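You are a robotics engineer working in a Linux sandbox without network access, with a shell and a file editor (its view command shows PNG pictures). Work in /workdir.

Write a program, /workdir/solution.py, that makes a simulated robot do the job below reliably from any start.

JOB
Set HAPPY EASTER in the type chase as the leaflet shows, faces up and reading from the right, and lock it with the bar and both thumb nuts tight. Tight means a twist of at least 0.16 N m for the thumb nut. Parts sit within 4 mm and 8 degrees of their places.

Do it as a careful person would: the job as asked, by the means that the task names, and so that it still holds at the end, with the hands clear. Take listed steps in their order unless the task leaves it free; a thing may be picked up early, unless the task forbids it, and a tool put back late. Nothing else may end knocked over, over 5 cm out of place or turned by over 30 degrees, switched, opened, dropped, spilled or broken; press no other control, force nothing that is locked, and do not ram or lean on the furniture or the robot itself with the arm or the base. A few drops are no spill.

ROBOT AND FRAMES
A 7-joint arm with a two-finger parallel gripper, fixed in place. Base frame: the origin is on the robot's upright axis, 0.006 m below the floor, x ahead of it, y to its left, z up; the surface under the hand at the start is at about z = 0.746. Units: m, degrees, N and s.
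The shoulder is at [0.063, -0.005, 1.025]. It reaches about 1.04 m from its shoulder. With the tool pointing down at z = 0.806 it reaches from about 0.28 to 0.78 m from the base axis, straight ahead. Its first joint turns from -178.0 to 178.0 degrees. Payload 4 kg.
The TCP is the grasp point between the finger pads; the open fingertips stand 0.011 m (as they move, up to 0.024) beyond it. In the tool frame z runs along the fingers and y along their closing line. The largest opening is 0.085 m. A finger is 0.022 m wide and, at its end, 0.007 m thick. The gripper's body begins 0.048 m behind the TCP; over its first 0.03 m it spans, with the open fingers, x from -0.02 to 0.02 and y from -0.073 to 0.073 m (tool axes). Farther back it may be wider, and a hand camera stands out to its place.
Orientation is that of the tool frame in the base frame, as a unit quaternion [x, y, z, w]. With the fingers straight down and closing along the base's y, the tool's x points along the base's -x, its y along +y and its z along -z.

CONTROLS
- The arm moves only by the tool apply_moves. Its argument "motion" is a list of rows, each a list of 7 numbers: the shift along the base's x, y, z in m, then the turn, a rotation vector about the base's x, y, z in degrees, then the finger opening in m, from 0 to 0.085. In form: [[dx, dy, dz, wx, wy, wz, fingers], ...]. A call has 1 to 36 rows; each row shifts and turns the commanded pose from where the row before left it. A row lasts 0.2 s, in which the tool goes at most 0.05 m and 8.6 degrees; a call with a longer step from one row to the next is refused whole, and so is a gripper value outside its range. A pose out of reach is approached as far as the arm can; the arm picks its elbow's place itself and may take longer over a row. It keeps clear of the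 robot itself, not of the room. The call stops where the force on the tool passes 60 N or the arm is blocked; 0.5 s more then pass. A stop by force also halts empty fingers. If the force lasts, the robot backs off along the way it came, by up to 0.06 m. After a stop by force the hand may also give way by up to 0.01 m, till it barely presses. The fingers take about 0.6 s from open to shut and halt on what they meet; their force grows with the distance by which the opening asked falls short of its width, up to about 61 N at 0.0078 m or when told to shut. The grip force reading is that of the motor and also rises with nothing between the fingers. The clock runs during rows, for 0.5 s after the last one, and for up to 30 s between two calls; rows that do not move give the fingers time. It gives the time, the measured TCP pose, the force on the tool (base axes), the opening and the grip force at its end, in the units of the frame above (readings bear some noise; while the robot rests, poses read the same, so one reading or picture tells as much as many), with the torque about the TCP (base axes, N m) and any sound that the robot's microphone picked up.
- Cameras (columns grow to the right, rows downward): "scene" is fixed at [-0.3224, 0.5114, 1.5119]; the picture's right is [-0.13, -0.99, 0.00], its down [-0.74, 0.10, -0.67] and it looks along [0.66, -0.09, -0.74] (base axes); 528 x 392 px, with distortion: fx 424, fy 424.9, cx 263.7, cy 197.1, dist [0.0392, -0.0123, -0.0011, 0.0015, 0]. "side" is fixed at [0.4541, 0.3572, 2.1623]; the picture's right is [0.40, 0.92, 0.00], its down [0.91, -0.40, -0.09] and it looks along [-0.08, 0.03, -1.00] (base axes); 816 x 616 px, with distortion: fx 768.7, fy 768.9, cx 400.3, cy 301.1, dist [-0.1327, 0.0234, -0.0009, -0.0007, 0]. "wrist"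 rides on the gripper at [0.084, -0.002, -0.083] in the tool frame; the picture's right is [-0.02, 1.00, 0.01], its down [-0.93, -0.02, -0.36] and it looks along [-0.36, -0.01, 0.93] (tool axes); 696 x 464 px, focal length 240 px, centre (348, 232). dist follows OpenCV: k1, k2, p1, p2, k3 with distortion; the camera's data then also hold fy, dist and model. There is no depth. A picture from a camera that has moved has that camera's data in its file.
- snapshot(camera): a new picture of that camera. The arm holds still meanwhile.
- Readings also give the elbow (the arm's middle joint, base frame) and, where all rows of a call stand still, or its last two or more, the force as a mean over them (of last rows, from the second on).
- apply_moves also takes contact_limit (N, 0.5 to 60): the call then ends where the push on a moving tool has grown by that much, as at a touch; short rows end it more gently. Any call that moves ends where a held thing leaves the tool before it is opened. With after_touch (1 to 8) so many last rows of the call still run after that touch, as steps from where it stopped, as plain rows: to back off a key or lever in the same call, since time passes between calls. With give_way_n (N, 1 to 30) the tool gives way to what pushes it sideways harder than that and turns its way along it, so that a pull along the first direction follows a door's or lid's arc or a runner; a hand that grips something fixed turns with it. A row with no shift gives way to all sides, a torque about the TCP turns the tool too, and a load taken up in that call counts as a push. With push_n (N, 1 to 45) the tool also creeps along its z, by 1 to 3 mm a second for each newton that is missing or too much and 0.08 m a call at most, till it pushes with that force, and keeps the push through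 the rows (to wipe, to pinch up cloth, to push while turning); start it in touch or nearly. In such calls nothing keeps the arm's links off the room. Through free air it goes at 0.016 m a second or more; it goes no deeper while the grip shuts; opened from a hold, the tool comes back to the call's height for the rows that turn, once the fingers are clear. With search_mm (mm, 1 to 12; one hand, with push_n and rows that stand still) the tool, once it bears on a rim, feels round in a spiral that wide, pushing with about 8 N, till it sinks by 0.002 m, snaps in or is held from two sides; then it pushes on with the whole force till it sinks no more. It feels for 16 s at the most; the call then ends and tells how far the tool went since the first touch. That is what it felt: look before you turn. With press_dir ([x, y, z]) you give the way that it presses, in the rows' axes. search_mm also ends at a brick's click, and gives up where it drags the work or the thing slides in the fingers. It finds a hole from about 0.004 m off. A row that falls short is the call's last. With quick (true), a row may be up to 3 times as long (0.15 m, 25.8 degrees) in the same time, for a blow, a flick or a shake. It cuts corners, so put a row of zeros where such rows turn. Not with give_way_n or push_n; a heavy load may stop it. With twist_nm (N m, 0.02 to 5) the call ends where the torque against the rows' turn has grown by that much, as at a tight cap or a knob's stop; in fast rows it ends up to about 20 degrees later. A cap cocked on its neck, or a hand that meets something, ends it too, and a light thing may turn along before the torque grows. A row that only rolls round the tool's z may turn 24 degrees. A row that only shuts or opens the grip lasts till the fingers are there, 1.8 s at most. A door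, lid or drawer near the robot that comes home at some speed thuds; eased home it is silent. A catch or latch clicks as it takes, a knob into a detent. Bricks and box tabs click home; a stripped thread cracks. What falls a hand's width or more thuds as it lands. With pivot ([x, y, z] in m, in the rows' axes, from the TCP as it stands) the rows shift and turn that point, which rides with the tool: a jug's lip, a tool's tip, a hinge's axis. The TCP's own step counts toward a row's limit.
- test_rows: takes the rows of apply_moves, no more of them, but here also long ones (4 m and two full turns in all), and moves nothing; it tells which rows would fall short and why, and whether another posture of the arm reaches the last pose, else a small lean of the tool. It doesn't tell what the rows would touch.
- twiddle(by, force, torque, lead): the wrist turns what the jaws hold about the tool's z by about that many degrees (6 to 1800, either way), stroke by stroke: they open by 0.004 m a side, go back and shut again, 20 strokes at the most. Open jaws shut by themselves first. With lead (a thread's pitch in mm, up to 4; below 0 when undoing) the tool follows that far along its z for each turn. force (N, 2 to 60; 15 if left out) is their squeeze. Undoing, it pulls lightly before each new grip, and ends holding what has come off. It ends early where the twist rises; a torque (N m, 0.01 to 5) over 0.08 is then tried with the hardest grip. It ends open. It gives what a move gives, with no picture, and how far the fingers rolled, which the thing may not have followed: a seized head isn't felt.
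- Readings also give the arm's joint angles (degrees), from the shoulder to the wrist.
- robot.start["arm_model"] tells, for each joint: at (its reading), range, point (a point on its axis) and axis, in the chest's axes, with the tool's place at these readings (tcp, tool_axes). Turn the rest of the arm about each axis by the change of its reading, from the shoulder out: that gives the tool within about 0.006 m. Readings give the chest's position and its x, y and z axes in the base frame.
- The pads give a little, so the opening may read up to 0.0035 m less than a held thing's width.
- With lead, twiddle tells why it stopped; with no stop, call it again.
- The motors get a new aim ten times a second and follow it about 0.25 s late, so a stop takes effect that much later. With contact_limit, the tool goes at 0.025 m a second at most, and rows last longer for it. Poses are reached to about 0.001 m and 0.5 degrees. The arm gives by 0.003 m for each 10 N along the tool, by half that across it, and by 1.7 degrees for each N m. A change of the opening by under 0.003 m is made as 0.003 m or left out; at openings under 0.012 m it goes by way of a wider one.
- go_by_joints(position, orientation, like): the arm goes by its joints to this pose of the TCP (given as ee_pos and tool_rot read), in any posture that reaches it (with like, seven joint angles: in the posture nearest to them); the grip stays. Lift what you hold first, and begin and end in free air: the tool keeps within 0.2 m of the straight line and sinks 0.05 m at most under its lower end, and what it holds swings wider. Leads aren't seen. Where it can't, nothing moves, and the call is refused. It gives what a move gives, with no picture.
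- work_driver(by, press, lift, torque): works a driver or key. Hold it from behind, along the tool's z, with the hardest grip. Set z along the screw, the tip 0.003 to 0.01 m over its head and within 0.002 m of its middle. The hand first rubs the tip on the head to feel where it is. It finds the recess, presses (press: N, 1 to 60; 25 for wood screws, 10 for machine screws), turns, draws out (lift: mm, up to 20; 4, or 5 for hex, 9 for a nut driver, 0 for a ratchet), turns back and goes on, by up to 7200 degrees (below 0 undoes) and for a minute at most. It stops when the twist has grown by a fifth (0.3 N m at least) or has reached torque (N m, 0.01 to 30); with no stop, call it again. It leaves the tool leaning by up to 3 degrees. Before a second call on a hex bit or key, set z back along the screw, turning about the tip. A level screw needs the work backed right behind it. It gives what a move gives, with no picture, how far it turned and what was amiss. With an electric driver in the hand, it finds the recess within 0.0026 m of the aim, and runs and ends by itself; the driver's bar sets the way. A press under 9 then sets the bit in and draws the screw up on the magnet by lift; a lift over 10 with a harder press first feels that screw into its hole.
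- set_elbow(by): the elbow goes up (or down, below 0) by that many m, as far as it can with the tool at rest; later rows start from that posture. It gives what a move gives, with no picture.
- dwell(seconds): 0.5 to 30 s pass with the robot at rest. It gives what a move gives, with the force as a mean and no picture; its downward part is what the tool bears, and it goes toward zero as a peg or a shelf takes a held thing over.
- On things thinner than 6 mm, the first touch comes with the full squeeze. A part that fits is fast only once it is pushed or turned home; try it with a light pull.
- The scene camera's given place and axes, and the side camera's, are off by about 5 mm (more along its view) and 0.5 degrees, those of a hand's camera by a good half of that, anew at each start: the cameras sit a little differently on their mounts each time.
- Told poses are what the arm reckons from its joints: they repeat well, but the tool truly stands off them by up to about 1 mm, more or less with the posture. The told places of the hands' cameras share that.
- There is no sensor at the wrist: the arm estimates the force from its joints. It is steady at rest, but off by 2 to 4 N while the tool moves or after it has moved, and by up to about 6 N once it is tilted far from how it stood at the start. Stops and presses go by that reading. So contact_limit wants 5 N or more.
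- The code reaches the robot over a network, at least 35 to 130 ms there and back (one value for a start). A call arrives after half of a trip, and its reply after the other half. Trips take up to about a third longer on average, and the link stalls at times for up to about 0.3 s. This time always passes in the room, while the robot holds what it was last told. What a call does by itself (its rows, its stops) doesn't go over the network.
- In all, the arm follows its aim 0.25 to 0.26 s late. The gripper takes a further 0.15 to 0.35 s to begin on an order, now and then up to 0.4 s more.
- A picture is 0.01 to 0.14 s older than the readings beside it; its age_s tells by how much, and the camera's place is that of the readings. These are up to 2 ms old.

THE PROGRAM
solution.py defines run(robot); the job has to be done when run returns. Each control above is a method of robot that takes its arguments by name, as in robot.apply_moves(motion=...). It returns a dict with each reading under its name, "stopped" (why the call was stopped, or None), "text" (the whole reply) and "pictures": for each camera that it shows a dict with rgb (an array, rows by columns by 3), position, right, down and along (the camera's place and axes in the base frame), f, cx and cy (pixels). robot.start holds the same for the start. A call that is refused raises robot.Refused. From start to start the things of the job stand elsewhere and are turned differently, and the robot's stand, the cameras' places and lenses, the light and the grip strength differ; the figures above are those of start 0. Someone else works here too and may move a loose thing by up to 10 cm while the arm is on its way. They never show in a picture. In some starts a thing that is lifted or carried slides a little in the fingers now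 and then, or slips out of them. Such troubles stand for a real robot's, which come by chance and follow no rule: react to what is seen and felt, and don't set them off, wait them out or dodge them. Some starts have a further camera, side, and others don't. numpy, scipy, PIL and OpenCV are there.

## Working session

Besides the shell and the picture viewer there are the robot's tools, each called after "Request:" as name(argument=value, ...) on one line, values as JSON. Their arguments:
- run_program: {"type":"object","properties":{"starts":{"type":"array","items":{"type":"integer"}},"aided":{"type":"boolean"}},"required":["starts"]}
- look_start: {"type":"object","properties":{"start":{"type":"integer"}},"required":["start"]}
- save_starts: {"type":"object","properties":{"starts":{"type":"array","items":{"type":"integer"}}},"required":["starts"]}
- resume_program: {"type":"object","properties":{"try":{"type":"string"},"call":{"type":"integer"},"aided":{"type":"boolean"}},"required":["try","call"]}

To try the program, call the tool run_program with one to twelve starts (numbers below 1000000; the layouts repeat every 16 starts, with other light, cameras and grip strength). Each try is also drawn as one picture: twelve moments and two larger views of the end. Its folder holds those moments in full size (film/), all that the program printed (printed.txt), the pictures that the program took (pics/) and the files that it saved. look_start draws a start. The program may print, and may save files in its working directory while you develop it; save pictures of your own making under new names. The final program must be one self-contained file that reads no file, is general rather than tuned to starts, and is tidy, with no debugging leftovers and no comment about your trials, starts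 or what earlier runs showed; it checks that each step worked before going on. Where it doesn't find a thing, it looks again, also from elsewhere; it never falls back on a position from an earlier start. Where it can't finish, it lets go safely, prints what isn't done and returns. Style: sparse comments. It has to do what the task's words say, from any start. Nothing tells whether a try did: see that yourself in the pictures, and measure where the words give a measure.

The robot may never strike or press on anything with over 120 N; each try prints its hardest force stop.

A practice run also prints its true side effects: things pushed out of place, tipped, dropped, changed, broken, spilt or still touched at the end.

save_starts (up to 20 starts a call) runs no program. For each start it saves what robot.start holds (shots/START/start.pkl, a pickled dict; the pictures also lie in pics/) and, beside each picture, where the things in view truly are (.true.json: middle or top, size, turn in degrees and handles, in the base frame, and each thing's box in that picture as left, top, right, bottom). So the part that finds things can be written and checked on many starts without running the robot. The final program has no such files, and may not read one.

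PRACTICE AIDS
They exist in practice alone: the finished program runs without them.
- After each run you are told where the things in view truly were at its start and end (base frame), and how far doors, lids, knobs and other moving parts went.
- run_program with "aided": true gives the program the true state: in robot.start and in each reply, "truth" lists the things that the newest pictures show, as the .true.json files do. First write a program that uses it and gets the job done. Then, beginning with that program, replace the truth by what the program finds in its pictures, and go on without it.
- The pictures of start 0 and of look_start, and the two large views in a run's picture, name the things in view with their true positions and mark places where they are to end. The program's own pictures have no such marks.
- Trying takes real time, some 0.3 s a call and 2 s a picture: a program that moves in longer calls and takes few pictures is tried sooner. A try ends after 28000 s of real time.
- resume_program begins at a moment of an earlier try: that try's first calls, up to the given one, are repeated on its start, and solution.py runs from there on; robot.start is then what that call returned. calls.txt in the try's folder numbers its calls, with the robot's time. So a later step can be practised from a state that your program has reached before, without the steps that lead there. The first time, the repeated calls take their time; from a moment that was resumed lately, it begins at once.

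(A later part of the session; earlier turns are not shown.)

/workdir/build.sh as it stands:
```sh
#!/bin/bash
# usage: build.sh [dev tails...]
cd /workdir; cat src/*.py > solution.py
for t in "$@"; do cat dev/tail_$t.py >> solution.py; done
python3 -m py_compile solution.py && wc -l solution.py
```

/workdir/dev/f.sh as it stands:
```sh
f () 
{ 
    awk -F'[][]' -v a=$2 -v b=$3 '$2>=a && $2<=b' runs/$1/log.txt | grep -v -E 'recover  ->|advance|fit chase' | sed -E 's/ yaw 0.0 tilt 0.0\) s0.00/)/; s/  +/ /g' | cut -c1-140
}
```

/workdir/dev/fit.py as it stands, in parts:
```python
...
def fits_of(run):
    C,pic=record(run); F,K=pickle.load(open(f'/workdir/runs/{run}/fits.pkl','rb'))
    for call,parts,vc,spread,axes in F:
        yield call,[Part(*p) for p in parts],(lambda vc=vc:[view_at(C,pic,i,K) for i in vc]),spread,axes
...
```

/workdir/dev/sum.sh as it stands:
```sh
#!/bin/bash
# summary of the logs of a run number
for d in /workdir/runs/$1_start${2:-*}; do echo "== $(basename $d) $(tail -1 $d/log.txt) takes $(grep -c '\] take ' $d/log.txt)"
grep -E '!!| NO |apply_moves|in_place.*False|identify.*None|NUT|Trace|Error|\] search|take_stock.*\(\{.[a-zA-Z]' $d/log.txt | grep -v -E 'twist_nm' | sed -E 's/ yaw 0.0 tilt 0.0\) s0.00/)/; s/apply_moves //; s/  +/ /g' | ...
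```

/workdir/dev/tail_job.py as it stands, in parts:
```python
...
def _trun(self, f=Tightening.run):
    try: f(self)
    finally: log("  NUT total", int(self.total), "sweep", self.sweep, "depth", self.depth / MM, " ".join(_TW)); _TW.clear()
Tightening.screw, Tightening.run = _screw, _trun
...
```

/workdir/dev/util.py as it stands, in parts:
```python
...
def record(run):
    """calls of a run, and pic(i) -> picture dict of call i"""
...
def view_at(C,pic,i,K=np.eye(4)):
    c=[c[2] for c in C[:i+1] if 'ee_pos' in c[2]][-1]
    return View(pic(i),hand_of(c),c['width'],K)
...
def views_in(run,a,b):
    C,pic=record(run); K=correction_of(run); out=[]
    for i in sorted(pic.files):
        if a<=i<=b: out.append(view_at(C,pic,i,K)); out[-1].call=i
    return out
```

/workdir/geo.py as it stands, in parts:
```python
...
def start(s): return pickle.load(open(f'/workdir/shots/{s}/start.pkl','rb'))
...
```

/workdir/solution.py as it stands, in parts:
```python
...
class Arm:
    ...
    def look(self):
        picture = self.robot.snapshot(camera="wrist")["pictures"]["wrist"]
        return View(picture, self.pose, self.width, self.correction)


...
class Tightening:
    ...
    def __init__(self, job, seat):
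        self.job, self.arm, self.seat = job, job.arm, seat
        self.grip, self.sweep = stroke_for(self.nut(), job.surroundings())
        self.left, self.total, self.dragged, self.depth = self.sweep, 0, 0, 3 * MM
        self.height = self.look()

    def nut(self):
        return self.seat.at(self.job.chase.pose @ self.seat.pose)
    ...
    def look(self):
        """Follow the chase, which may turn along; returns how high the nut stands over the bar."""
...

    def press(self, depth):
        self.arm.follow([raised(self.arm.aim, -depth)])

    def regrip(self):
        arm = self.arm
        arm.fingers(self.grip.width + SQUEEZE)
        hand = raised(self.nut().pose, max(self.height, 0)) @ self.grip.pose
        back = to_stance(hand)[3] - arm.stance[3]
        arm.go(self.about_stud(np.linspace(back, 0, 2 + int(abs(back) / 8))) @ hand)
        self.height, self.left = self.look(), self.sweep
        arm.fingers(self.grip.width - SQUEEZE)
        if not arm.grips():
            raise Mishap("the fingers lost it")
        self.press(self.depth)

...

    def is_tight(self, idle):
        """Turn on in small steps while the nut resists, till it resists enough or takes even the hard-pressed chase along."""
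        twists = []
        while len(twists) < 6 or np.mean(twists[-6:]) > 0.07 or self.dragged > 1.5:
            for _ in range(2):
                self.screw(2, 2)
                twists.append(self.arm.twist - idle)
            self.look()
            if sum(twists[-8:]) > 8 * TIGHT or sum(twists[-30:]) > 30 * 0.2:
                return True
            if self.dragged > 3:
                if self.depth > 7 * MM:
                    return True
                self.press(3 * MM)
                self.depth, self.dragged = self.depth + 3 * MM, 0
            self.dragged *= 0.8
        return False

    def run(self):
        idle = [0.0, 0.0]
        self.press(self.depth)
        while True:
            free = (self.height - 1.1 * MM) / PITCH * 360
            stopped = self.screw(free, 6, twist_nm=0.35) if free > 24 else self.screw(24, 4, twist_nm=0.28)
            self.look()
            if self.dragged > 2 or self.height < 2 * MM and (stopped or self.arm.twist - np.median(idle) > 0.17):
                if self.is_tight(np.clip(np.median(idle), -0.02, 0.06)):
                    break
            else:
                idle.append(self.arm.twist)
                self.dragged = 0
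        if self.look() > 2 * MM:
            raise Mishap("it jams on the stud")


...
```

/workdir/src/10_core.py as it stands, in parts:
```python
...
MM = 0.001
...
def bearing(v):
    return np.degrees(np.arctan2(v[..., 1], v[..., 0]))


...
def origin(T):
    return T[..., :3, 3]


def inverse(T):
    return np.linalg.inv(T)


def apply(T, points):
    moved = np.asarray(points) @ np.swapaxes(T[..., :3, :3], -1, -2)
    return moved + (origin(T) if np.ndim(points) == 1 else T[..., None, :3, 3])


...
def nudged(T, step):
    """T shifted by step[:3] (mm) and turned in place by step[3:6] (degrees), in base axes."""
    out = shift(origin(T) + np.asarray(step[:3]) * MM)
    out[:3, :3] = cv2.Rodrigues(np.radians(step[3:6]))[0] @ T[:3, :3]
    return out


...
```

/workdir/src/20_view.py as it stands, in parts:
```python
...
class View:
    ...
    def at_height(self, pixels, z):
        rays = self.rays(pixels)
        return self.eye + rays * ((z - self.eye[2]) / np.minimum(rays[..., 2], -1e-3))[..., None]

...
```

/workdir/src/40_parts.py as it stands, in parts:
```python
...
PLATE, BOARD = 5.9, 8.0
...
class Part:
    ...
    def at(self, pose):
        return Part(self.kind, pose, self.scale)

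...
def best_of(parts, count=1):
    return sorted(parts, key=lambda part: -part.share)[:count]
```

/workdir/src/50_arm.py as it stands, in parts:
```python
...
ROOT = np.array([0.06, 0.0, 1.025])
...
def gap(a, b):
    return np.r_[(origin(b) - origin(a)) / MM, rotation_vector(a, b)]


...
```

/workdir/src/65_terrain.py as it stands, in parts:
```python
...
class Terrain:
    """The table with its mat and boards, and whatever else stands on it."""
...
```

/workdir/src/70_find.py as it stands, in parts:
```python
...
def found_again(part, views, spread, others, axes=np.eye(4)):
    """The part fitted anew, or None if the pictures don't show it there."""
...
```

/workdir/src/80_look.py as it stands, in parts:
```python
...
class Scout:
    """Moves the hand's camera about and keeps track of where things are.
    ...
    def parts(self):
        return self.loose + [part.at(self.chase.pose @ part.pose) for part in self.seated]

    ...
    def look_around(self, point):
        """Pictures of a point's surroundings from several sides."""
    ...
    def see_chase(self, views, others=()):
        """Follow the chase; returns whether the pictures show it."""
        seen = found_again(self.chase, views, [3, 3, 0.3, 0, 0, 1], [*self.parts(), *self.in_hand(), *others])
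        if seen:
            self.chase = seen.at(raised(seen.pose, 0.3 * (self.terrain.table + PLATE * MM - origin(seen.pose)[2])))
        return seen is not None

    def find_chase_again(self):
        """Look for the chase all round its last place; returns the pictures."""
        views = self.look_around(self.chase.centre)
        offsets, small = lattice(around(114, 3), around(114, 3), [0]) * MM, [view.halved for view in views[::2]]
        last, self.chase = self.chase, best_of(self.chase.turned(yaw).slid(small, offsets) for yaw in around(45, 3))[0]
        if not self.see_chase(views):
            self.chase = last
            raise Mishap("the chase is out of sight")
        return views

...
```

```bash
cd /workdir && cat > /tmp/t.py <<'EOF'
import sys; sys.path.insert(0,'/workdir')
from dev.fit import *
rng=np.random.default_rng(1)
for run,c in (('019_start96',409),('018_start18',620),('018_start21',846),('019_start105',901),('019_start104',147),('018_start21',461)):
    F=[f for f in fits_of(run) if f[1][0].kind=='chase' and f[0]<=c][-1]
    ch=F[1][0]; V=views_in(run,c+1,c+10)
    for k in range(3):
        j=Scout(None,0); j.terrain=Terrain(origin(ch.pose)[2]-PLATE*MM,None); j.look_around=lambda p:V
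        j.seated=[p.at(inverse(ch.pose)@p.pose) for p in F[1][1:] if abs(apply(inverse(ch.pose),p.centre)[1])<.04 and abs(apply(inverse(ch.pose),p.centre)[0])<.11]
        d=np.r_[rng.uniform(-70,70,2),0,0,0,rng.uniform(-35,35)]*(k>0)
        j.chase=ch.at(nudged(ch.pose,d)); t0=time.time()
        try: j.find_chase_again(); print(run,len(j.seated),np.round(gap(ch.pose,j.chase.pose),1),round(time.time()-t0,1),found_again(j.chase,V,[3,3,.3,0,0,1],j.parts()).share)
        except Mishap as e: print(run,e)
EOF
python3 /tmp/t.py
```

```text
019_start96 15 [-0.2  0.9 -0.5  0.   0.   0. ] 23.2 0.7733870967741936
019_start96 15 [-0.2  0.9 -0.4 -0.  -0.   0. ] 21.9 0.7760711398544866
019_start96 15 [-0.2  0.9 -0.4  0.   0.   0. ] 23.5 0.7757085020242915
018_start18 17 [-0.5 -0.1 -0.1  0.   0.  -0.2] 22.1 0.7310286677908938
018_start18 17 [-0.4 -0.  -0.1  0.   0.  -0.2] 21.6 0.7293423271500843
018_start18 17 [-0.5 -0.1 -0.1  0.   0.  -0.2] 21.7 0.7335581787521079
018_start21 17 [ 0.8 -0.  -0.4  0.   0.  -0.1] 22.3 0.7925142392188771
018_start21 17 [ 0.8 -0.  -0.5  0.   0.  -0.1] 22.3 0.7929910350448248
018_start21 17 [ 0.8  0.  -0.4  0.   0.  -0.1] 22.2 0.7923452768729642
019_start105 17 [ 0.3 -0.3  0.   0.   0.  -0.1] 21.8 0.7975133214920072
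019_start105 17 [ 0.3 -0.3  0.   0.   0.  -0.1] 22.8 0.7984014209591475
019_start105 17 [ 0.3 -0.3  0.   0.   0.  -0.1] 21.7 0.7966252220248667
019_start104 1 [ 0.2 -0.3 -0.1 -0.  -0.  -0.2] 22.9 0.8066429418742586
019_start104 1 [ 0.2 -0.3 -0.1  0.   0.  -0.2] 21.1 0.8066429418742586
019_start104 1 [ 0.2 -0.3 -0.1  0.   0.  -0.2] 21.9 0.8066429418742586
018_start21 15 [-0.3  0.2 -0.2 -0.  -0.  -0.1] 23.0 0.7652656621728786
018_start21 15 [-0.3  0.2 -0.2  0.   0.  -0.1] 23.3 0.7652656621728786
018_start21 15 [-0.3  0.2 -0.2  0.   0.  -0.1] 23.5 0.7644726407613005
```

```bash
cd /workdir && python3 - <<'EOF'
import sys; sys.path.insert(0,'/workdir')
from dev.ed import *
sub('80','''returns whether the pictures show it."""
        seen = found_again(self.chase''','''returns how well the pictures show it."""
        seen = found_again(self.chase''','''        return seen is not None
''','''        return seen.share if seen else 0
''','''        views = self.look_around(self.chase.centre)
''','''        last, views = self.chase, self.look_around(self.chase.centre)
        if self.see_chase(views) > 0.65:
            return views
''','last, self.chase = self.chase, best_of(self.chase.turned','self.chase = best_of(last.turned')
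EOF
grep -h NUT runs/01[89]*/log.txt | cut -c1-900
```

```text
[732]   NUT total 2652 sweep 312 depth 3.0 312:23(h6.2) 312:14(h5.2) 312:22(h4.4) 312:28(h3.5) 312:26(h2.5) 312:33(h1.7) 222:19(h1.0) 24:27(h1.0) 24:8(h0.9) 24:11(h0.8) 16:11(h0.8) 24:24(h0.7) 24:30(h0.6) 24:15(h0.6) 24:18(h0.5) 24:18(h0.4) 24:15(h0.4) 24:16(h0.3) 24:23(h0.2) 24:22(h0.2) 24:8(h0.1) 20S:14(h0.0) 10 15 16 3 16 19 24 18 18 30 30 39 30 27 24 36 31 28 16 18 26 10 16 22 0 14 17 13 13 15 24:17(h-0.3) 24:37(h-0.3) 14 11 18 18 14 31 22 17 27 30 23 18 9 10 23 25 13 14 5 18 13 14 24:10(h-0.5) 18S:8(h-0.6) 51 -1 41 44 61 34 78 63
[898]   NUT total 2657 sweep 312 depth 3.0 312:17(h7.1) 312:22(h6.1) 312:17(h5.3) 312:26(h4.4) 312:21(h3.5) 312:13(h2.7) 312:13(h1.5) 138:5(h1.4) 96:30(h1.1) 24:30(h1.0) 24:26(h1.0) 24:28(h0.9) 4:16(h0.9) 24:12(h0.6) 24:37(h0.5) 7 22 32 6 17 28 17 25 3 16 18 23 18 30 17 13 24 28 26 24 12 12 9 28 21 7 9 10 13 16 24:18(h0.3) 15S:-1(h0.2) 60 1 66 11 39 40 43 95
```

```bash
cd /workdir && cat dev/tw.py; python3 -m dev.tw 019_start105 528 560; python3 -m dev.tw 019_start105 700 732
```

```text
from dev.util import *
C,pic=record(sys.argv[1]); last=None
for i in range(int(sys.argv[2]),int(sys.argv[3])):
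    n,kw,r=C[i]
    if n!='apply_moves': continue
    H=hand_of(r); m=np.sum(kw['motion'],0)
    if last is not None: print(i,'cmd z%.1f w%.1f'%(m[2]/MM,m[5]),'got',np.round(gap(last,H),1),'F',r['force'],'T',r['wrist_torque'],r['width'],r['gripper_force'],'STOP'*bool(r['stopped']))
    last=H
530 cmd z-20.8 w-0.1 got [  0.1  -0.3 -14.1   0.    0.    0. ] F [0.6, -0.1, 0.0] T [-0.05, 0.23, 0.22] 0.0238 65.7 STOP
532 cmd z-3.0 w0.0 got [0. 0. 0. 0. 0. 0.] F [-0.3, -1.4, 5.0] T [-0.11, 0.29, 0.22] 0.0238 66.3 
533 cmd z-0.6 w-216.0 got [  0.8   0.5  -0.9   0.   -0.2 144. ] F [-2.6, -2.2, 5.3] T [0.0, 0.01, 0.1] 0.0238 66.1 
534 cmd z-0.3 w-96.0 got [ -0.2  -0.1  -0.5  -0.1   0.1 -96.1] F [-1.3, 0.9, 1.4] T [-0.05, -0.05, 0.23] 0.0238 65.5 
536 cmd z0.0 w0.0 got [ 0.   0.   0.  -0.1  0.1  0. ] F [-0.9, 1.4, -2.0] T [-0.05, -0.08, 0.23] 0.0324 0.1 
537 cmd z3.2 w273.3 got [ -0.2   0.8   1.5  -0.4   0.4 -86.3] F [1.2, 0.7, -1.3] T [-0.15, 0.4, 0.19] 0.0324 0.1 
538 cmd z0.0 w39.1 got [-0.4 -0.1  0.3 -0.1 -0.1 38.9] F [1.1, 1.2, -0.6] T [-0.23, 0.22, 0.16] 0.0324 0.1 
540 cmd z0.0 w0.0 got [ 0.1 -0.9  0.  -0.1 -0.  -0.1] F [1.1, -1.7, 0.9] T [-0.25, 0.32, 0.08] 0.0238 78.7 
541 cmd z-3.0 w0.0 got [0. 0. 0. 0. 0. 0.] F [0.1, -3.0, 5.6] T [-0.26, 0.37, 0.08] 0.0238 78.9 
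542 cmd z-0.6 w-216.0 got [  0.5   0.3  -1.1   0.1  -0.2 144.1] F [2.7, 2.2, 1.3] T [-0.28, 0.43, 0.02] 0.0238 79.1 
543 cmd z-0.3 w-96.0 got [ -0.4   0.   -0.4  -0.3   0.2 -96. ] F [1.3, -0.8, 3.0] T [-0.25, 0.24, 0.14] 0.0238 78.7 
545 cmd z0.0 w0.0 got [ 0.1  0.  -0.1  0.   0.   0. ] F [0.6, 0.6, -1.1] T [-0.22, 0.18, 0.13] 0.032 0.0 
546 cmd z1.9 w279.8 got [  0.2  -0.3   0.3   0.4  -0.  -80. ] F [0.0, 0.3, 0.2] T [0.05, 0.1, 0.25] 0.032 0.0 
547 cmd z0.0 w32.0 got [-0.1 -0.2 -0.3 -0.2  0.2 32. ] F [1.3, 0.3, -0.9] T [0.09, 0.33, 0.11] 0.032 0.0 
549 cmd z0.0 w0.0 got [ 0.1  0.3  0.4  0.1  0.  -0. ] F [0.8, 0.5, -1.3] T [-0.1, 0.25, 0.04] 0.023 79.5 
550 cmd z-3.0 w0.0 got [0. 0. 0. 0. 0. 0.] F [-0.1, -1.1, 3.6] T [-0.13, 0.31, 0.04] 0.023 78.9 
551 cmd z-0.6 w-216.0 got [ -0.1   0.3  -0.8   0.5  -0.5 144. ] F [-1.9, 0.2, 3.0] T [-0.21, -0.02, 0.07] 0.023 78.6 
552 cmd z-0.3 w-96.0 got [  0.1   0.2  -0.4  -0.2   0.3 -96. ] F [-1.3, 1.6, 2.7] T [-0.32, 0.14, 0.22] 0.023 78.6 
554 cmd z0.0 w0.0 got [ 0.4  0.  -2.   0.   0.   0. ] F [0.7, 1.8, -1.1] T [-0.26, 0.34, 0.23] 0.0328 0.1 
555 cmd z2.8 w279.9 got [ -0.9  -0.6   3.1  -0.    0.1 -80. ] F [-0.3, 0.7, -0.5] T [-0.19, 0.27, 0.07] 0.0328 0.0 
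556 cmd z0.0 w32.0 got [ 0.1  0.5 -0.3 -0.4 -0.1 32.1] F [0.7, 0.4, -1.7] T [0.01, 0.13, 0.08] 0.0328 0.1 
558 cmd z0.0 w0.0 got [ 0.  -0.3 -0.2  0.  -0.  -0.1] F [0.7, 0.5, -1.7] T [-0.18, 0.09, 0.03] 0.0227 79.0 
559 cmd z-3.0 w0.0 got [0. 0. 0. 0. 0. 0.] F [0.5, -0.6, 3.3] T [-0.23, 0.1, 0.03] 0.0227 78.9 
701 cmd z-0.0 w-2.0 got [ 0.  0.  0. -0. -0. -2.] F [0.1, -0.1, 4.5] T [-0.28, 0.44, 0.1] 0.0227 78.5 
703 cmd z-0.0 w-2.0 got [-0.1  0.   0.  -0.  -0.  -2.1] F [-0.1, 1.8, 3.8] T [-0.49, 0.41, 0.23] 0.0227 78.5 
704 cmd z-0.0 w-2.0 got [ 0.   0.   0.  -0.  -0.  -1.7] F [0.3, 0.8, 3.6] T [-0.36, 0.36, 0.25] 0.0227 77.9 
706 cmd z-0.0 w-2.0 got [ 0.   0.   0.  -0.  -0.  -2.1] F [-1.1, 0.6, 4.1] T [-0.23, 0.24, 0.13] 0.0227 78.4 
707 cmd z-0.0 w-2.0 got [ 0.   0.   0.  -0.  -0.  -1.9] F [-0.7, 0.7, 5.1] T [-0.18, 0.45, 0.14] 0.0227 78.2 
709 cmd z-0.0 w-2.0 got [ 0.   0.  -0.1  0.2  0.  -2.1] F [-1.4, 0.0, 5.2] T [-0.14, 0.17, 0.05] 0.0227 78.7 
710 cmd z-0.0 w-2.0 got [ 0.   0.   0.  -0.1  0.1 -1.9] F [-1.5, 0.7, 4.8] T [-0.19, 0.32, 0.18] 0.0227 78.5 
712 cmd z-0.0 w-2.0 got [ 0.  -0.1  0.   0.1  0.1 -2.3] F [0.2, 0.4, 3.5] T [-0.22, 0.79, 0.13] 0.0227 78.5 
713 cmd z-0.0 w-2.0 got [ 0.   0.   0.  -0.   0.  -1.9] F [-0.3, -0.5, 4.3] T [-0.35, 0.36, 0.14] 0.0227 78.2 
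715 cmd z-0.1 w-24.0 got [ -0.3   0.1   0.   -0.1   0.2 -24.1] F [-1.2, -0.9, 3.9] T [-0.05, 0.42, 0.1] 0.0227 77.7 
717 cmd z-0.1 w-24.0 got [ -0.1  -0.1  -0.2  -0.1   0.3 -18.3] F [0.6, 1.4, 1.4] T [-0.59, -0.01, 0.05] 0.0227 77.7 STOP
718 cmd z-3.0 w0.0 got [-0.1  0.   0.  -0.1 -0.2  0. ] F [-0.3, 0.7, 2.5] T [0.1, 0.36, 0.08] 0.0227 77.5 
720 cmd z-0.0 w-2.0 got [ 0.   0.1 -0.1 -0.1 -0.1 -1.7] F [-2.1, 0.6, 2.6] T [-0.49, -0.03, 0.51] 0.0227 77.7 
721 cmd z-0.0 w-2.0 got [ 0.   0.  -0.1  0.   0.2 -1.9] F [-0.3, -0.2, 4.5] T [-0.4, 0.23, -0.01] 0.0227 77.0 
723 cmd z-0.0 w-2.0 got [-0.1  0.  -0.1  0.  -0.1 -1.8] F [-1.1, 1.8, 2.6] T [-0.62, 0.24, 0.41] 0.0227 76.9 
724 cmd z-0.0 w-2.0 got [-0.1  0.  -0.1 -0.1 -0.3 -1.9] F [-1.8, -0.8, 3.0] T [0.31, 0.56, 0.44] 0.0223 75.7 
726 cmd z-0.0 w-2.0 got [ 0.1  0.  -0.1  0.2  0.2 -2.1] F [-1.9, -0.2, 3.0] T [-0.07, -0.16, 0.61] 0.0223 76.1 
727 cmd z-0.0 w-2.0 got [-0.1  0.1 -0.2 -0.1 -0.1 -1.9] F [-0.6, 1.5, 4.7] T [-1.2, 0.06, 0.34] 0.0223 76.1 
729 cmd z-0.0 w-2.0 got [ 0.1  0.  -0.1  0.1  0.3 -2. ] F [-1.0, -0.4, 4.0] T [-0.15, 0.26, 0.78] 0.0223 75.5 
730 cmd z-0.0 w-2.0 got [-0.1 -0.1 -0.1 -0.  -0.3 -1.8] F [-1.6, 3.0, 2.0] T [-0.74, -0.34, 0.63] 0.0223 76.7 
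```

```bash
cd /workdir && grep -n "see_chase(views) > 0.65" src/80_look.py && python3 - <<'EOF'
import sys; sys.path.insert(0,'/workdir')
from dev.ed import *
sub('88','''        self.height = self.look()

''','''        self.height, self.idle = self.look(), [self.arm.twist]

''','''        self.height, self.left = self.look(), self.sweep
''','''        self.height, self.left = self.look(), self.sweep
        self.idle.append(arm.twist)
''','''    def press(self, depth):''','''    def twist(self):
        """The twist beyond what is read while the nut runs free."""
        return self.arm.twist - np.median(self.idle)

    def press(self, depth):''','def is_tight(self, idle):','def is_tight(self):','twists.append(self.arm.twist - idle)','twists.append(self.twist())',
'''        idle = [0.0, 0.0]
''','','self.arm.twist - np.median(idle) > 0.17','self.twist() > 0.17','self.is_tight(np.clip(np.median(idle), -0.02, 0.06))','self.is_tight()',
'                idle.append(self.arm.twist)','                self.idle.append(self.arm.twist)')
sub('dev/tail_job.py','"depth", self.depth / MM,','"depth", self.depth / MM, "idle", np.median(self.idle),')
sub('dev/sum.sh',"grep -E '!!|","grep -E '\\] take (block|B|N)\\(|!!|")
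EOF
./build.sh log job; python3 -m pyflakes solution.py 2>/dev/null | head
```

```text
145:        if self.see_chase(views) > 0.65:
1935 solution.py
```

Request:
run_program(starts=[112,119,120,121])

```text
start 112: the program ran to its end; ended at 2 s after 2 calls; force stops 0; side effects: none; picture: runs/020_start112/film.png
truly, at the start (base frame, m): type chase middle [0.435, 0.503, 0.76], turned -102.0 degrees; daisy ornament block middle [0.255, 0.823, 0.758], turned -58.0 degrees; letter h block middle [0.304, 0.679, 0.766], turned 99.0 degrees; letter a block middle [0.575, 0.123, 0.766], turned 1.0 degrees; letter p block middle [0.522, 0.217, 0.766], turned 17.0 degrees; letter p block middle [0.129, 0.695, 0.766], turned 30.0 degrees; letter y block middle [0.297, 0.563, 0.766], turned -39.0 degrees; daisy ornament block middle [0.652, 0.426, 0.758], turned -43.0 degrees; letter e block middle [0.341, 0.763, 0.758], turned 29.0 degrees; letter a block middle [0.701, 0.347, 0.758], turned -67.0 degrees; letter s block middle [0.022, 0.643, 0.758], turned 115.0 degrees; letter t block middle [0.419, 0.186, 0.758], turned -70.0 degrees; letter e block middle [0.214, 0.589, 0.766], turned 31.0 degrees; letter r block middle [0.456, 0.153, 0.758], turned 32.0 degrees; egg ornament block middle [0.359, 0.72, 0.758], turned 111.0 degrees; lock bar middle [0.605, 0.324, 0.76], turned 128.0 degrees
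truly, at the end (base frame, m): type chase middle [0.435, 0.503, 0.76], turned -102.0 degrees; daisy ornament block middle [0.255, 0.823, 0.758], turned -58.0 degrees; letter h block middle [0.304, 0.679, 0.766], turned 99.0 degrees; letter a block middle [0.575, 0.123, 0.766], turned 1.0 degrees; letter p block middle [0.522, 0.217, 0.766], turned 17.0 degrees; letter p block middle [0.129, 0.695, 0.766], turned 30.0 degrees; letter y block middle [0.297, 0.563, 0.766], turned -39.0 degrees; daisy ornament block middle [0.652, 0.426, 0.758], turned -43.0 degrees; letter e block middle [0.341, 0.763, 0.758], turned 29.0 degrees; letter a block middle [0.701, 0.347, 0.758], turned -67.0 degrees; letter s block middle [0.022, 0.643, 0.758], turned 115.0 degrees; letter t block middle [0.419, 0.186, 0.758], turned -70.0 degrees; letter e block middle [0.214, 0.589, 0.766], turned 31.0 degrees; letter r block middle [0.456, 0.153, 0.758], turned 32.0 degrees; egg ornament block middle [0.359, 0.72, 0.758], turned 111.0 degrees; lock bar middle [0.605, 0.324, 0.76], turned 128.0 degrees
Stopped: stopped in row 3: the arm was blocked (arm near the robot's body); the commanded pose is now the measured one. Not in place: bar, daisy, daisy, H, A, A, P, P, Y, E, E, S, T, R, egg, nut, nut.

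start 119: the program ran to its end; ended at 1092 s after 653 calls; force stops 0; side effects: none; picture: runs/020_start119/film.png
truly, at the start (base frame, m): type chase middle [0.608, 0.138, 0.743], turned -91.0 degrees; daisy ornament block middle [0.339, 0.324, 0.742], turned -111.0 degrees; letter h block middle [0.361, -0.121, 0.742], turned -27.0 degrees; letter a block middle [0.354, 0.265, 0.742], turned 143.0 degrees; letter p block middle [0.342, 0.369, 0.742], turned -163.0 degrees; letter p block middle [0.684, -0.026, 0.742], turned 99.0 degrees; letter y block middle [0.489, 0.519, 0.749], turned 171.0 degrees; daisy ornament block middle [0.544, 0.433, 0.749], turned 109.0 degrees; letter e block middle [0.457, -0.117, 0.749], turned 26.0 degrees; letter a block middle [0.533, -0.253, 0.749], turned -83.0 degrees; letter s block middle [0.401, 0.489, 0.749], turned -31.0 degrees; letter t block middle [0.406, -0.067, 0.749], turned 51.0 degrees; letter e block middle [0.315, 0.435, 0.742], turned 142.0 degrees; letter r block middle [0.672, -0.132, 0.742], turned -24.0 degrees; egg ornament block middle [0.581, 0.304, 0.749], turned -15.0 degrees; lock bar middle [0.604, -0.14, 0.744], turned 113.0 degrees
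truly, at the end (base frame, m): type chase middle [0.599, 0.142, 0.743], turned -104.0 degrees; daisy ornament block middle [0.635, 0.189, 0.746], turned 76.0 degrees; letter h block middle [0.614, 0.1, 0.746], turned -104.0 degrees; letter a block middle [0.618, 0.119, 0.746], turned -104.0 degrees; letter p block middle [0.627, 0.153, 0.746], turned -104.0 degrees; letter p block middle [0.623, 0.137, 0.746], turned -104.0 degrees; letter y block middle [0.631, 0.172, 0.746], turned -104.0 degrees; daisy ornament block middle [0.609, 0.084, 0.746], turned -104.0 degrees; letter e block middle [0.564, 0.096, 0.746], turned -104.0 degrees; letter a block middle [0.569, 0.113, 0.746], turned -104.0 degrees; letter s block middle [0.573, 0.13, 0.746], turned -104.0 degrees; letter t block middle [0.577, 0.146, 0.746], turned -104.0 degrees; letter e block middle [0.581, 0.163, 0.746], turned -104.0 degrees; letter r block middle [0.586, 0.18, 0.746], turned -104.0 degrees; egg ornament block middle [0.589, 0.199, 0.746], turned -104.0 degrees; lock bar middle [0.6, 0.141, 0.741], turned 76.0 degrees
HAPPY EASTER is set and both nuts are tight.

start 120: the program ran to its end; ended at 1786 s after 966 calls; force stops 0; side effects: none; picture: runs/020_start120/film.png
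truly, at the start (base frame, m): type chase middle [0.567, 0.016, 0.762], turned 110.0 degrees; daisy ornament block middle [0.285, 0.354, 0.76], turned 149.0 degrees; letter h block middle [0.566, -0.234, 0.767], turned -78.0 degrees; letter a block middle [0.464, 0.306, 0.767], turned -6.0 degrees; letter p block middle [0.584, 0.359, 0.757], turned -175.0 degrees; letter p block middle [0.347, -0.383, 0.76], turned -22.0 degrees; letter y block middle [0.334, 0.148, 0.76], turned -76.0 degrees; daisy ornament block middle [0.571, -0.344, 0.767], turned 121.0 degrees; letter e block middle [0.506, 0.179, 0.767], turned 115.0 degrees; letter a block middle [0.564, -0.136, 0.76], turned 9.0 degrees; letter s block middle [0.288, 0.254, 0.76], turned 54.0 degrees; letter t block middle [0.508, -0.324, 0.767], turned 13.0 degrees; letter e block middle [0.446, 0.12, 0.76], turned -103.0 degrees; letter r block middle [0.51, -0.416, 0.76], turned -21.0 degrees; egg ornament block middle [0.311, 0.307, 0.76], turned -28.0 degrees; lock bar middle [0.642, -0.249, 0.754], turned 95.0 degrees
truly, at the end (base frame, m): type chase middle [0.566, 0.014, 0.762], turned 108.0 degrees; daisy ornament block middle [0.56, -0.046, 0.765], turned 108.0 degrees; letter h block middle [0.531, 0.043, 0.765], turned 108.0 degrees; letter a block middle [0.577, 0.056, 0.765], turned 108.0 degrees; letter p block middle [0.549, -0.011, 0.765], turned 108.0 degrees; letter p block middle [0.543, 0.006, 0.765], turned 108.0 degrees; letter y block middle [0.554, -0.028, 0.765], turned 107.0 degrees; daisy ornament block middle [0.525, 0.059, 0.765], turned -72.0 degrees; letter e block middle [0.593, 0.006, 0.765], turned 108.0 degrees; letter a block middle [0.537, 0.024, 0.765], turned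 108.0 degrees; letter s block middle [0.582, 0.039, 0.765], turned 108.0 degrees; letter t block middle [0.587, 0.022, 0.765], turned 108.0 degrees; letter e block middle [0.571, 0.073, 0.765], turned 108.0 degrees; letter r block middle [0.598, -0.012, 0.765], turned 108.0 degrees; egg ornament block middle [0.605, -0.029, 0.765], turned 109.0 degrees; lock bar middle [0.565, 0.014, 0.759], turned 108.0 degrees
HAPPY EASTER is set and both nuts are tight.

start 121: the program ran to its end; ended at 2087 s after 1100 calls; force stops 0; side effects: none; picture: runs/020_start121/film.png
truly, at the start (base frame, m): type chase middle [0.386, 0.384, 0.754], turned 19.0 degrees; daisy ornament block middle [0.313, 0.672, 0.752], turned 67.0 degrees; letter h block middle [0.615, 0.159, 0.76], turned -170.0 degrees; letter a block middle [0.006, 0.559, 0.752], turned -25.0 degrees; letter p block middle [0.665, 0.172, 0.76], turned 116.0 degrees; letter p block middle [0.35, 0.126, 0.752], turned -175.0 degrees; letter y block middle [0.492, 0.181, 0.76], turned 19.0 degrees; daisy ornament block middle [0.262, 0.551, 0.76], turned 61.0 degrees; letter e block middle [0.192, 0.619, 0.76], turned 82.0 degrees; letter a block middle [0.381, 0.197, 0.752], turned 146.0 degrees; letter s block middle [0.265, 0.728, 0.752], turned 87.0 degrees; letter t block middle [0.696, 0.219, 0.75], turned -103.0 degrees; letter e block middle [0.189, 0.739, 0.752], turned 34.0 degrees; letter r block middle [0.147, 0.444, 0.76], turned -135.0 degrees; egg ornament block middle [0.046, 0.524, 0.752], turned 39.0 degrees; lock bar middle [0.52, 0.298, 0.751], turned 39.0 degrees
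truly, at the end (base frame, m): type chase middle [0.388, 0.384, 0.754], turned 21.0 degrees; daisy ornament block middle [0.325, 0.387, 0.757], turned 21.0 degrees; letter h block middle [0.416, 0.422, 0.757], turned 21.0 degrees; letter a block middle [0.433, 0.374, 0.757], turned 21.0 degrees; letter p block middle [0.361, 0.401, 0.757], turned 21.0 degrees; letter p block middle [0.378, 0.407, 0.757], turned 21.0 degrees; letter y block middle [0.343, 0.394, 0.757], turned 21.0 degrees; daisy ornament block middle [0.433, 0.429, 0.757], turned -159.0 degrees; letter e block middle [0.451, 0.381, 0.757], turned 21.0 degrees; letter a block middle [0.397, 0.414, 0.757], turned 21.0 degrees; letter s block middle [0.415, 0.367, 0.757], turned 21.0 degrees; letter t block middle [0.398, 0.361, 0.757], turned 21.0 degrees; letter e block middle [0.38, 0.355, 0.757], turned 21.0 degrees; letter r block middle [0.363, 0.348, 0.757], turned 21.0 degrees; egg ornament block middle [0.343, 0.34, 0.757], turned 21.0 degrees; lock bar middle [0.387, 0.384, 0.751], turned -159.0 degrees
HAPPY EASTER is set and both nuts are tight.
```

```bash
cd /workdir; dev/sum.sh 020 '*' 32; python3 - <<'EOF'
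import pickle
C=pickle.load(open('/workdir/runs/020_start112/calls.pkl','rb'))
for n,kw,r in C: print(n,kw,r.get('ee_pos'),r.get('tool_rot'),r.get('joint angles'),r.get('elbow'))
EOF
```

```text
== 020_start112 [2] real 1.853 cpu 0.474 takes 0
[2] [] row 3: the arm was blocked (arm near the robot's body) [0.5, -1.7, -3.1] 
[2] !! overview 0 stopped in row 3: the arm was blocked (arm near the robot's body); the commanded pose is now the measured one
== 020_start119 [653] real 1315.255 cpu 72.442 takes 19
[120] ['contact_limit'] row 12: touch [1.0, -1.1, -0.5] 
[121] ['push_n', 'search_mm', 'press_dir'] row 3: it sank and bears again, or is held from two sides [3.1, -0.6, -0.7] 
[229] ['contact_limit'] row 13: touch [2.6, 1.3, -1.1] 
[230] ['push_n', 'search_mm', 'press_dir'] row 3: it sank and bears again, or is held from two sides [3.5, -0.1, 0.3] 
[336] fit nut NO s0.00 [ 0.1 0.2 -0. -0. 0. 0. ]
[336] !! take nut(579.4 -242.0 737.8 yaw -121.0 tilt 0.0) s0.86 grip(c1 w22 r14 lean0) it is not where it was
[346] search [ 579 -242 744] 0.22 t=583
[359] ['contact_limit'] row 8: touch [1.7, -0.5, 1.1] 
[503] NUT total 1947 sweep 312 depth 3.0 idle -0.12 312:-11(h3.9) 312:-22(h2.9) 312:-11(h2.3) 312:3(h1.4) 90:-5(h1.0) 24:-12(h0.9) 24:8(h0.8) -2 -21 -28 -18 10 -13 24:-13(h0.7) 24:-14(h0.7) 24:-14(h0.6) 24:-9(h0.5) 24:-21(h0.5) 24:-3(h0.4) 16:-10(h0.4) 24:-19(h0.4) 24:-16(h0.3) 24:-11(h0.3) 24:-13(h0.2) 24:-12(h0.1) 24:-16(h0.1)
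[515] ['contact_limit'] row 9: touch [1.4, -1.8, 0.2] 
[640] NUT total 1943 sweep 312 depth 9.0 idle -0.02 312:3(h3.8) 312:-13(h3.1) 312:-12(h2.4) 312:-2(h1.4) 96:1(h1.2) 24:3(h1.1) 24:-17(h1.0) 24:8(h1.0) 24:2(h0.9) 24:-14(h0.8) 24:3(h0.8) 24:-5(h0.7) 24:-3(h0.6) 24:0(h0.6) 24:-2(h0.6) 24:14(h0.6) 24:7(h0.5) 24:-12(h0.4) 24:-10(h0.4) 24:-4(h0.3) 24:11(h0.2) 24:9(h0.2) 24:3(h0.1) 24
== 020_start120 [966] real 2092.419 cpu 241.36 takes 26
[125] identify [ 968 -188 763] False -> None 
[129] identify [764 478 763] False -> None 
[129] identify [610 12 763] False -> None 
[134] identify [ 816 -450 763] False -> None 
[134] identify [598 46 763] False -> None 
[140] identify [ 354 -252 763] False -> None 
[140] take_stock [566 15 765] 0.8 -> None ({'P': 1}, ['N', 'block', 'B'])
[250] search [566 15 765] 0.9 t=421
[254] !! look_at [ 968 -188 763] there is no place to look from
[254] !! look_at [ 968 -188 763] there is no place to look from
[254] !! look_at [ 968 -188 763] there is no place to look from
[254] identify [ 968 -188 763] True -> None 
[260] !! look_at [762 478 763] there is no place to look from
[260] !! look_at [762 478 763] there is no place to look from
[260] identify [762 478 763] True -> None 
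[309] ['contact_limit'] row 13: touch [3.0, 1.0, 1.0] 
[432] [] row 9: the held thing left the tool [1.2, -0.4, 0.8] 
[432] !! put_in nut(97.6 0.0 11.7) stopped in row 9: the held thing left the tool; the commanded pose is now the measured one
[433] !! recover it slipped out of the fingers
[443] search [ 424 -190 763] 0.22 t=785
[462] [] row 13: the held thing left the tool [3.4, 0.0, 0.4] 
[462] !! put_in nut(97.6 0.0 11.7) stopped in row 13: the held thing left the tool; the commanded pose is now the measured one
[463] !! recover it slipped out of the fingers
[473] search [ 544 -149 763] 0.22 t=844
[482] [] row 5: the held thing left the tool [2.8, 0.5, -1.8] 
[482] !! take nut(533.4 -187.7 756.7 yaw -90.6 tilt 0.0) s0.91 grip(c2 w22 r14 lean0) stopped in row 5: the held thing left the tool; the commanded po
[483] !! recover it slipped out of the fingers
[493] search [ 534 -188 763] 0.22 t=870
[505] identify [ 648 -272 763] True -> None 
[542] !! take nut(538.0 -187.2 765.8 yaw 102.0 tilt 80.6) s0.59 grip(c4 w22 r14 lean53) it slid in the fingers
[591] ['contact_limit'] row 9: touch [2.0, 0.6, 0.3] 
[721] NUT total 2436 sweep 312 depth 3.0 idle -0.21 312:-7(h5.3) 312:-24(h4.5) 312:-13(h3.8) 312:-24(h2.9) 312:-22(h1.9) 288:-13(h1.1) 24:-26(h1.1) 24:-28(h1.1) 24:-8(h1.0) 24:-18(h1.0) 24:-13(h0.9) 24:-24(h0.8) 24:-9(h0.8) 24:-13(h0.7) 24:-27(h0.6) 24:-21(h0.6) 24:-15(h0.5) 24:-27(h0.4) 24:-31(h0.4) 24:-19(h0.3) 24:-17(h0.1) 24
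== 020_start121 [1100] real 2145.557 cpu 310.349 takes 23
[79] !! look_at [695 218 750] there is no place to look from
[124] [] None [2.5, 1.1, 1.5] 
[124] !! look_at [-42 202 755] a pose is out of reach
[129] identify [914 226 755] False -> None 
[129] identify [382 334 755] False -> None 
[129] identify [418 348 755] False -> None 
[133] identify [128 918 755] False -> None 
[135] identify [208 872 755] False -> None 
[135] take_stock [386 384 757] 0.8 -> None ({'T': 1}, ['block', 'N', 'B'])
[144] ['contact_limit'] row 13: touch [2.0, -0.8, -0.2] 
[327] search [388 383 758] 0.9 t=548
[335] !! look_at [914 226 755] there is no place to look from
[335] !! look_at [914 226 755] there is no place to look from
[335] identify [914 226 755] True -> None 
[343] !! look_at [695 218 750] there is no place to look from
[348] [] None [0.3, -1.1, 1.8] 
[348] !! look_at [-42 202 755] a pose is out of reach
[352] identify [128 918 755] False -> None 
[354] identify [900 106 755] False -> None 
[358] identify [-108 732 755] False -> None 
[362] identify [496 808 755] False -> None 
[362] identify [-88 686 755] False -> None 
[362] take_stock [388 383 758] 0.9 -> None ({'T': 1}, ['N', 'B', 'block'])
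[362] take block(694.9 218.2 740.5 yaw 108.2 tilt 0.0) s0.87 grip(c4 w24 r14 lean0) t=654
[431] search [388 383 758] 0.9 t=760
[439] !! look_at [916 226 755] there is no place to look from
[439] !! look_at [916 226 755] there is no place to look from
[439] identify [916 226 755] True -> None 
[455] identify [128 918 755] False -> None 
[458] [] None [-1.5, -0.7, 1.8] 
[458] !! look_at [-44 206 755] a pose is out of reach
[462] identify [208 872 755] False -> None 
start {} [0.0815, 0.3667, 1.0792] [-0.001, 1.0, -0.001, -0.001] [85.8, 7.9, -0.7, 91.8, 0.0, 80.4, 93.6] [0.07, 0.0571, 1.442]
snapshot {'camera': 'wrist'} None None None None
apply_moves {'motion': [[0.0, 0.0, 0.0279, 0.0, 0.0, 0.0, 0.085], [0.0, 0.0, 0.0279, 0.0, 0.0, 0.0, 0.085], [0.0, 0.0, 0.0, 0.0, 0.0, 0.0, 0.085]]} [0.0814, 0.3668, 1.1029] [-0.001, 1.0, 0.0, 0.0] [68.1, 8.5, -21.7, 87.4, 3.1, 84.7, 90.1] [0.0882, 0.0539, 1.441]
```

View /workdir/runs/020_start112/film.png

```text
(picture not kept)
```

```bash
cd /workdir && cat > /tmp/t.py <<'EOF'
import sys; sys.path.insert(0,'/workdir')
from dev.util import *
C,pic=record('020_start112')
print(C[2][2]['text'][:600])
print({k:np.round(p['position'],2) for k,p in C[0][2]['pictures'].items()})
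v=view_at(C,pic,1)
for z in (.6,.65,.7): print(z,v.at_height([215,93],z),v.at_height([120,190],z))
for z in (.9,1.0,1.05): print(z,v.at_height([5,5],z),v.at_height([5,90],z))
for s in list(range(33))+[48,1000,999999]:
    st=start(s); p=np.array(st['ee_pos']); print(s,int(bearing(p-ROOT)),round(float(np.hypot(*(p-ROOT)[:2])),2),round(p[2],2),end=' | ')
EOF
python3 /tmp/t.py; ls runs/020_start112/pics; grep -l "near the robot" runs/*/log.txt runs/*/printed.txt 2>/dev/null
```

```text
time_s: 2.0
ee_pos: [0.0814, 0.3668, 1.1029]
tool_rot: [-0.001, 1.0, 0.0, 0.0]
force: [0.5, -1.7, -3.1]
wrist_torque: [0.34, 0.09, -0.02]
width: 0.0853
gripper_force: 0.0
joint angles: [68.1, 8.5, -21.7, 87.4, 3.1, 84.7, 90.1]
elbow: [0.0882, 0.0539, 1.441]
joints allow a turn about the tool's z of: [70.0, -90.0]
chest position: [0.0, 0.0, 1.0248]
chest axes: [[1.0, 0.0, 0.0], [0.0, 1.0, 0.0], [0.0, 0.0, 1.0]]
stops so far: 1
stopped in row 3: the arm was blocked (arm near the robot's body); the commanded pose is now the measured one
{'scene': array([ 0.45, -0.32,  1.92]), 'wrist': array([0.  , 0.36, 1.16]), 'side': array([0.12, 0.35, 1.79])}
0.6 [-0.084   0.1258  0.6   ] [ 0.0846 -0.1271  0.6   ]
0.65 [-0.0761  0.1467  0.65  ] [ 0.0775 -0.0837  0.65  ]
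0.7 [-0.0682  0.1676  0.7   ] [ 0.0704 -0.0402  0.7   ]
0.9 [-0.1093  0.1033  0.9   ] [-0.052   0.0705  0.9   ]
1.0 [-0.0655  0.2019  1.    ] [-0.0302  0.1817  1.    ]
1.05 [-0.0435  0.2512  1.05  ] [-0.0193  0.2373  1.05  ]
0 36 0.47 0.98 | 1 38 0.39 1.05 | 2 -3 0.48 1.02 | 3 61 0.43 1.07 | 4 73 0.5 0.99 | 5 6 0.48 0.98 | 6 58 0.39 1.07 | 7 1 0.49 0.97 | 8 -6 0.4 1.03 | 9 85 0.44 1.03 | 10 35 0.53 1.0 | 11 32 0.46 1.04 | 12 49 0.42 1.07 | 13 66 0.43 1.06 | 14 49 0.44 1.08 | 15 78 0.44 1.05 | 16 54 0.41 1.05 | 17 83 0.42 1.05 | 18 44 0.42 1.02 | 19 26 0.49 1.0 | 20 94 0.46 1.05 | 21 4 0.48 0.99 | 22 77 0.41 1.05 | 23 -31 0.49 1.03 | 24 10 0.4 1.04 | 25 8 0.48 1.01 | 26 -31 0.49 1.07 | 27 5 0.39 1.07 | 28 18 0.45 1.04 | 29 70 0.44 1.06 | 30 52 0.47 0.99 | 31 68 0.42 1.07 | 32 3 0.44 1.05 | 48 55 0.42 1.03 | 1000 -39 0.5 1.0 | 999999 58 0.48 1.01 | 000_scene.json
000_scene.png
000_side.json
000_side.png
000_wrist.json
000_wrist.png
001_wrist.json
001_wrist.png
runs/020_start112/log.txt
runs/020_start112/printed.txt
```

```bash
cd /workdir && grep -h NUT runs/020*/log.txt | sed -E 's/(idle [-0-9.]+).*(.{230})$/\1 ... \2/'; dev/sum.sh 020 120 60 | tail -n +34; dev/sum.sh 020 121 80 | tail -n +34 | grep -v -E 'identify|look_at|NUT'; . dev/f.sh; f 020_start121 362 385 | head -12
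```

```text
[503]   NUT total 1947 sweep 312 depth 3.0 idle -0.12 ... :-13(h0.2) 24:-12(h0.1) 24:-16(h0.1) 24:10(h0.0) -25 -28 -11 -25 -15 -14 24:-12(h-0.1) 24:-5(h-0.2) 24:-15(h-0.2) 24:-17(h-0.3) 24:-13(h-0.4) 12:-9(h-0.4) 24:8(h-0.1) -10 0 -15 -5 -5 -18 21S:-1(h-0.2) -3 -13 25 13 32 14 13 5 27 23
[640]   NUT total 1943 sweep 312 depth 9.0 idle -0.02 ... 4(h0.6) 24:7(h0.5) 24:-12(h0.4) 24:-10(h0.4) 24:-4(h0.3) 24:11(h0.2) 24:9(h0.2) 24:3(h0.1) 24:-12(h0.0) 24:-11(h-0.0) 24:9(h-0.1) 24:-1(h-0.2) 19S:-2(h-0.3) 3 -7 4 -18 13 14 24:38(h-0.4) 40 D1.5 15 D1.5 10 53 28 D2.4 39 D2.4 42 21
[721]   NUT total 2436 sweep 312 depth 3.0 idle -0.21 ... 0.6) 24:-15(h0.5) 24:-27(h0.4) 24:-31(h0.4) 24:-19(h0.3) 24:-17(h0.1) 24:-18(h0.0) 24:-12(h-0.0) 24:-13(h-0.1) 24:-28(h-0.2) 24:-8(h-0.2) 24:-28(h-0.3) 24:-13(h-0.4) 24:-28(h-0.4) 12S:-19(h-0.5) -10 -14 -9 1 -10 7 1 3 30 14 12 -12
[953]   NUT total 2460 sweep 108 depth 3.0 idle -0.22 ... 4(h1.1) 12:-26(h1.1) 24:-28(h0.9) 24:-28(h0.9) 24:-22(h0.8) 24:-20(h0.7) 12:-11(h0.7) 24:-22(h0.6) 24:-22(h0.6) 24:-15(h0.5) 24:-16(h0.4) 12:-25(h0.4) 24:-20(h0.5) 8S:-16(h0.5) -25 -15 -28 2 -20 -13 24:1(h0.4) 15 18 21 6 10 -7 7 6
[932]   NUT total 2655 sweep 312 depth 3.0 idle 0.145 ... ) 24:-2(h0.5) 24:19(h0.4) 24:15(h0.3) 24:20(h0.3) 24:14(h0.2) 24:17(h0.1) 24:18(h0.1) 24:12(h0.0) 24:12(h-0.1) 24:4(h-0.1) 24:7(h-0.2) 24:10(h-0.3) 24:18(h-0.4) 24:14(h-0.4) 24:30(h-0.5) 24:20(h-0.6) 4S:16(h-0.6) 35 33 66 78 27 74
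[1087]   NUT total 2666 sweep 312 depth 3.0 idle 0.15 ... h1.7) 198:-4(h1.1) 10S:21(h1.1) 18 9 14 3 15 9 24:20(h1.0) 24:19(h0.9) 24:20(h0.9) 16:12(h0.8) 24:3(h0.8) 24:-9(h0.7) 22S:1(h0.6) 7 8 16 15 4 11 24:2(h0.5) 24:-10(h0.5) 12S:22(h0.4) 12 36 42 33 41 57 -13 41 -6 28 46 50 65 62 54 50
[748] ['contact_limit'] row 8: touch [2.8, 0.5, -0.3] 
[750] ['contact_limit'] row 3: touch [5.3, 1.2, 0.0] 
[953] NUT total 2460 sweep 108 depth 3.0 idle -0.22 108:-24(h6.8) 108:-32(h6.3) 108:-11(h6.0) 108:-27(h5.6) 108:-28(h5.6) 108:-30(h4.7) 108:-13(h5.0) 108:-27(h4.5) 108:-21(h4.2) 108:-24(h4.0) 108:-10(h3.7) 108:-16(h3.1) 108:-12(h2.7) 108:-19(h2.8) 108:-21(h2.1) 108:-28(h2.3) 108:-15(h1.8) 108:-10(h1.7) 108:-19(h1.4) 96:-24(h1.1)
[472] take_stock [388 383 758] 0.9 -> None ({'T': 1}, ['N', 'B', 'block'])
[472] take block(414.5 522.3 759.2 yaw -90.1 tilt 180.0) s0.79 grip(c16 w22 r14 lean142) t=876
[539] search [388 383 758] 0.9 t=972
[562] [] None [0.1, -0.4, -0.3] 
[574] take_stock [388 383 758] 0.9 -> None ({'T': 1}, ['N', 'B', 'block'])
[574] take block(327.5 248.2 764.6 yaw -50.2 tilt 180.0) s0.69 grip(c12 w21 r14 lean150) t=1083
[579] !! take block(327.5 248.2 764.6 yaw -50.2 tilt 180.0) s0.69 grip(c12 w21 r14 lean150) the fingers did not close on it
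[590] search [327 248 755] 0.22 t=1113
[602] take_stock [327 248 755] 0.22 -> None ({'T': 1}, ['N', 'B'])
[648] search [388 383 758] 0.9 t=1198
[789] ['contact_limit'] row 8: touch [-0.2, 0.3, 3.2] 
[944] ['contact_limit'] row 8: touch [1.0, -0.7, 1.5] 
[362] identify [496 808 755] False -> None 
[362] identify [-88 686 755] False -> None 
[362] take_stock [388 383 758] 0.9 -> None ({'T': 1}, ['N', 'B', 'block'])
[362] take block(694.9 218.2 740.5 yaw 108.2 tilt 0.0) s0.87 grip(c4 w24 r14 lean0) t=654
[364] fit block ok s0.93 [ 0.5 0.5 0. -0. 0. -0.2]
[368] held block s0.89 [ 0.5 0. 0.1 -0. 0.9 -0. ] w24.8
[368] set_down [ 55 630 765 34 0 0] t=672
[370] held block s0.79 [ 0.1 0. -0. -0. -1.7 0. ] w24.8
[385] identify [415 523 750] True -> block(414.6 522.2 759.3 yaw -89.9 tilt 180.0) s0.90 
[385] overview t=700
```

```bash
cd /workdir && grep -E 'identify.*(block|T\()' runs/020_start12[01]/log.txt | cut -c1-130; python3 -m dev.ident 020_start121 81 385 $(grep -E 'identify.*(block|T\()' runs/020_start121/log.txt | sed -E 's/^\[([0-9]+)\].*/\1/' | awk '$1>472' | head -2) 020_start120 $(grep -E 'identify.*block' runs/020_start120/log.txt | sed -E 's/^\[([0-9]+)\].*/\1/' | head -1)
```

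```text
runs/020_start120/log.txt:[77]   identify [ 506 -324  763] True -> T(506.9 -323.8 756.0 yaw 12.4 tilt 0.0) s0.88 
runs/020_start120/log.txt:[107]   identify [580 356 763] True -> block(582.8 357.2 765.5 yaw -87.5 tilt 180.0) s0.84 
runs/020_start121/log.txt:[79]   identify [692 214 755] True -> block(695.4 218.3 740.4 yaw 108.5 tilt 0.0) s0.86 
runs/020_start121/log.txt:[345]   identify [692 214 755] True -> block(694.9 218.2 740.5 yaw 108.2 tilt 0.0) s0.87 
runs/020_start121/log.txt:[385]   identify [415 523 750] True -> block(414.6 522.2 759.3 yaw -89.9 tilt 180.0) s0.90 
runs/020_start121/log.txt:[451]   identify [414 520 755] True -> block(414.5 522.3 759.2 yaw -90.1 tilt 180.0) s0.79 
runs/020_start121/log.txt:[559]   identify [328 248 755] True -> block(327.5 248.2 764.6 yaw -50.2 tilt 180.0) s0.69 
runs/020_start121/log.txt:[668]   identify [330 250 755] True -> T(337.3 256.3 752.3 yaw 129.8 tilt 90.0) s0.79 
runs/020_start121/log.txt:[689]   identify [413 522 753] True -> T(425.4 520.3 752.3 yaw 80.5 tilt 90.0) s0.81 
runs/020_start121/log.txt:[704]   identify [318 462 753] True -> T(318.0 462.3 740.3 yaw -140.3 tilt 0.0) s0.91 Traceback (most recent call last):
  File "<frozen runpy>", line 203, in _run_module_as_main
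  File "<frozen runpy>", line 88, in _run_code
  File "/workdir/dev/ident.py", line 29, in <module>
    p,mid,V,was,sc,table=redo(run,float(a))
                         ~~~~^^^^^^^^^^^^^^
  File "/workdir/dev/ident.py", line 15, in redo
    cs,table,sc=cs or cases(run); prev,mid,th,was=cs[call]
                                                  ~~^^^^^^
KeyError: 81.0
```

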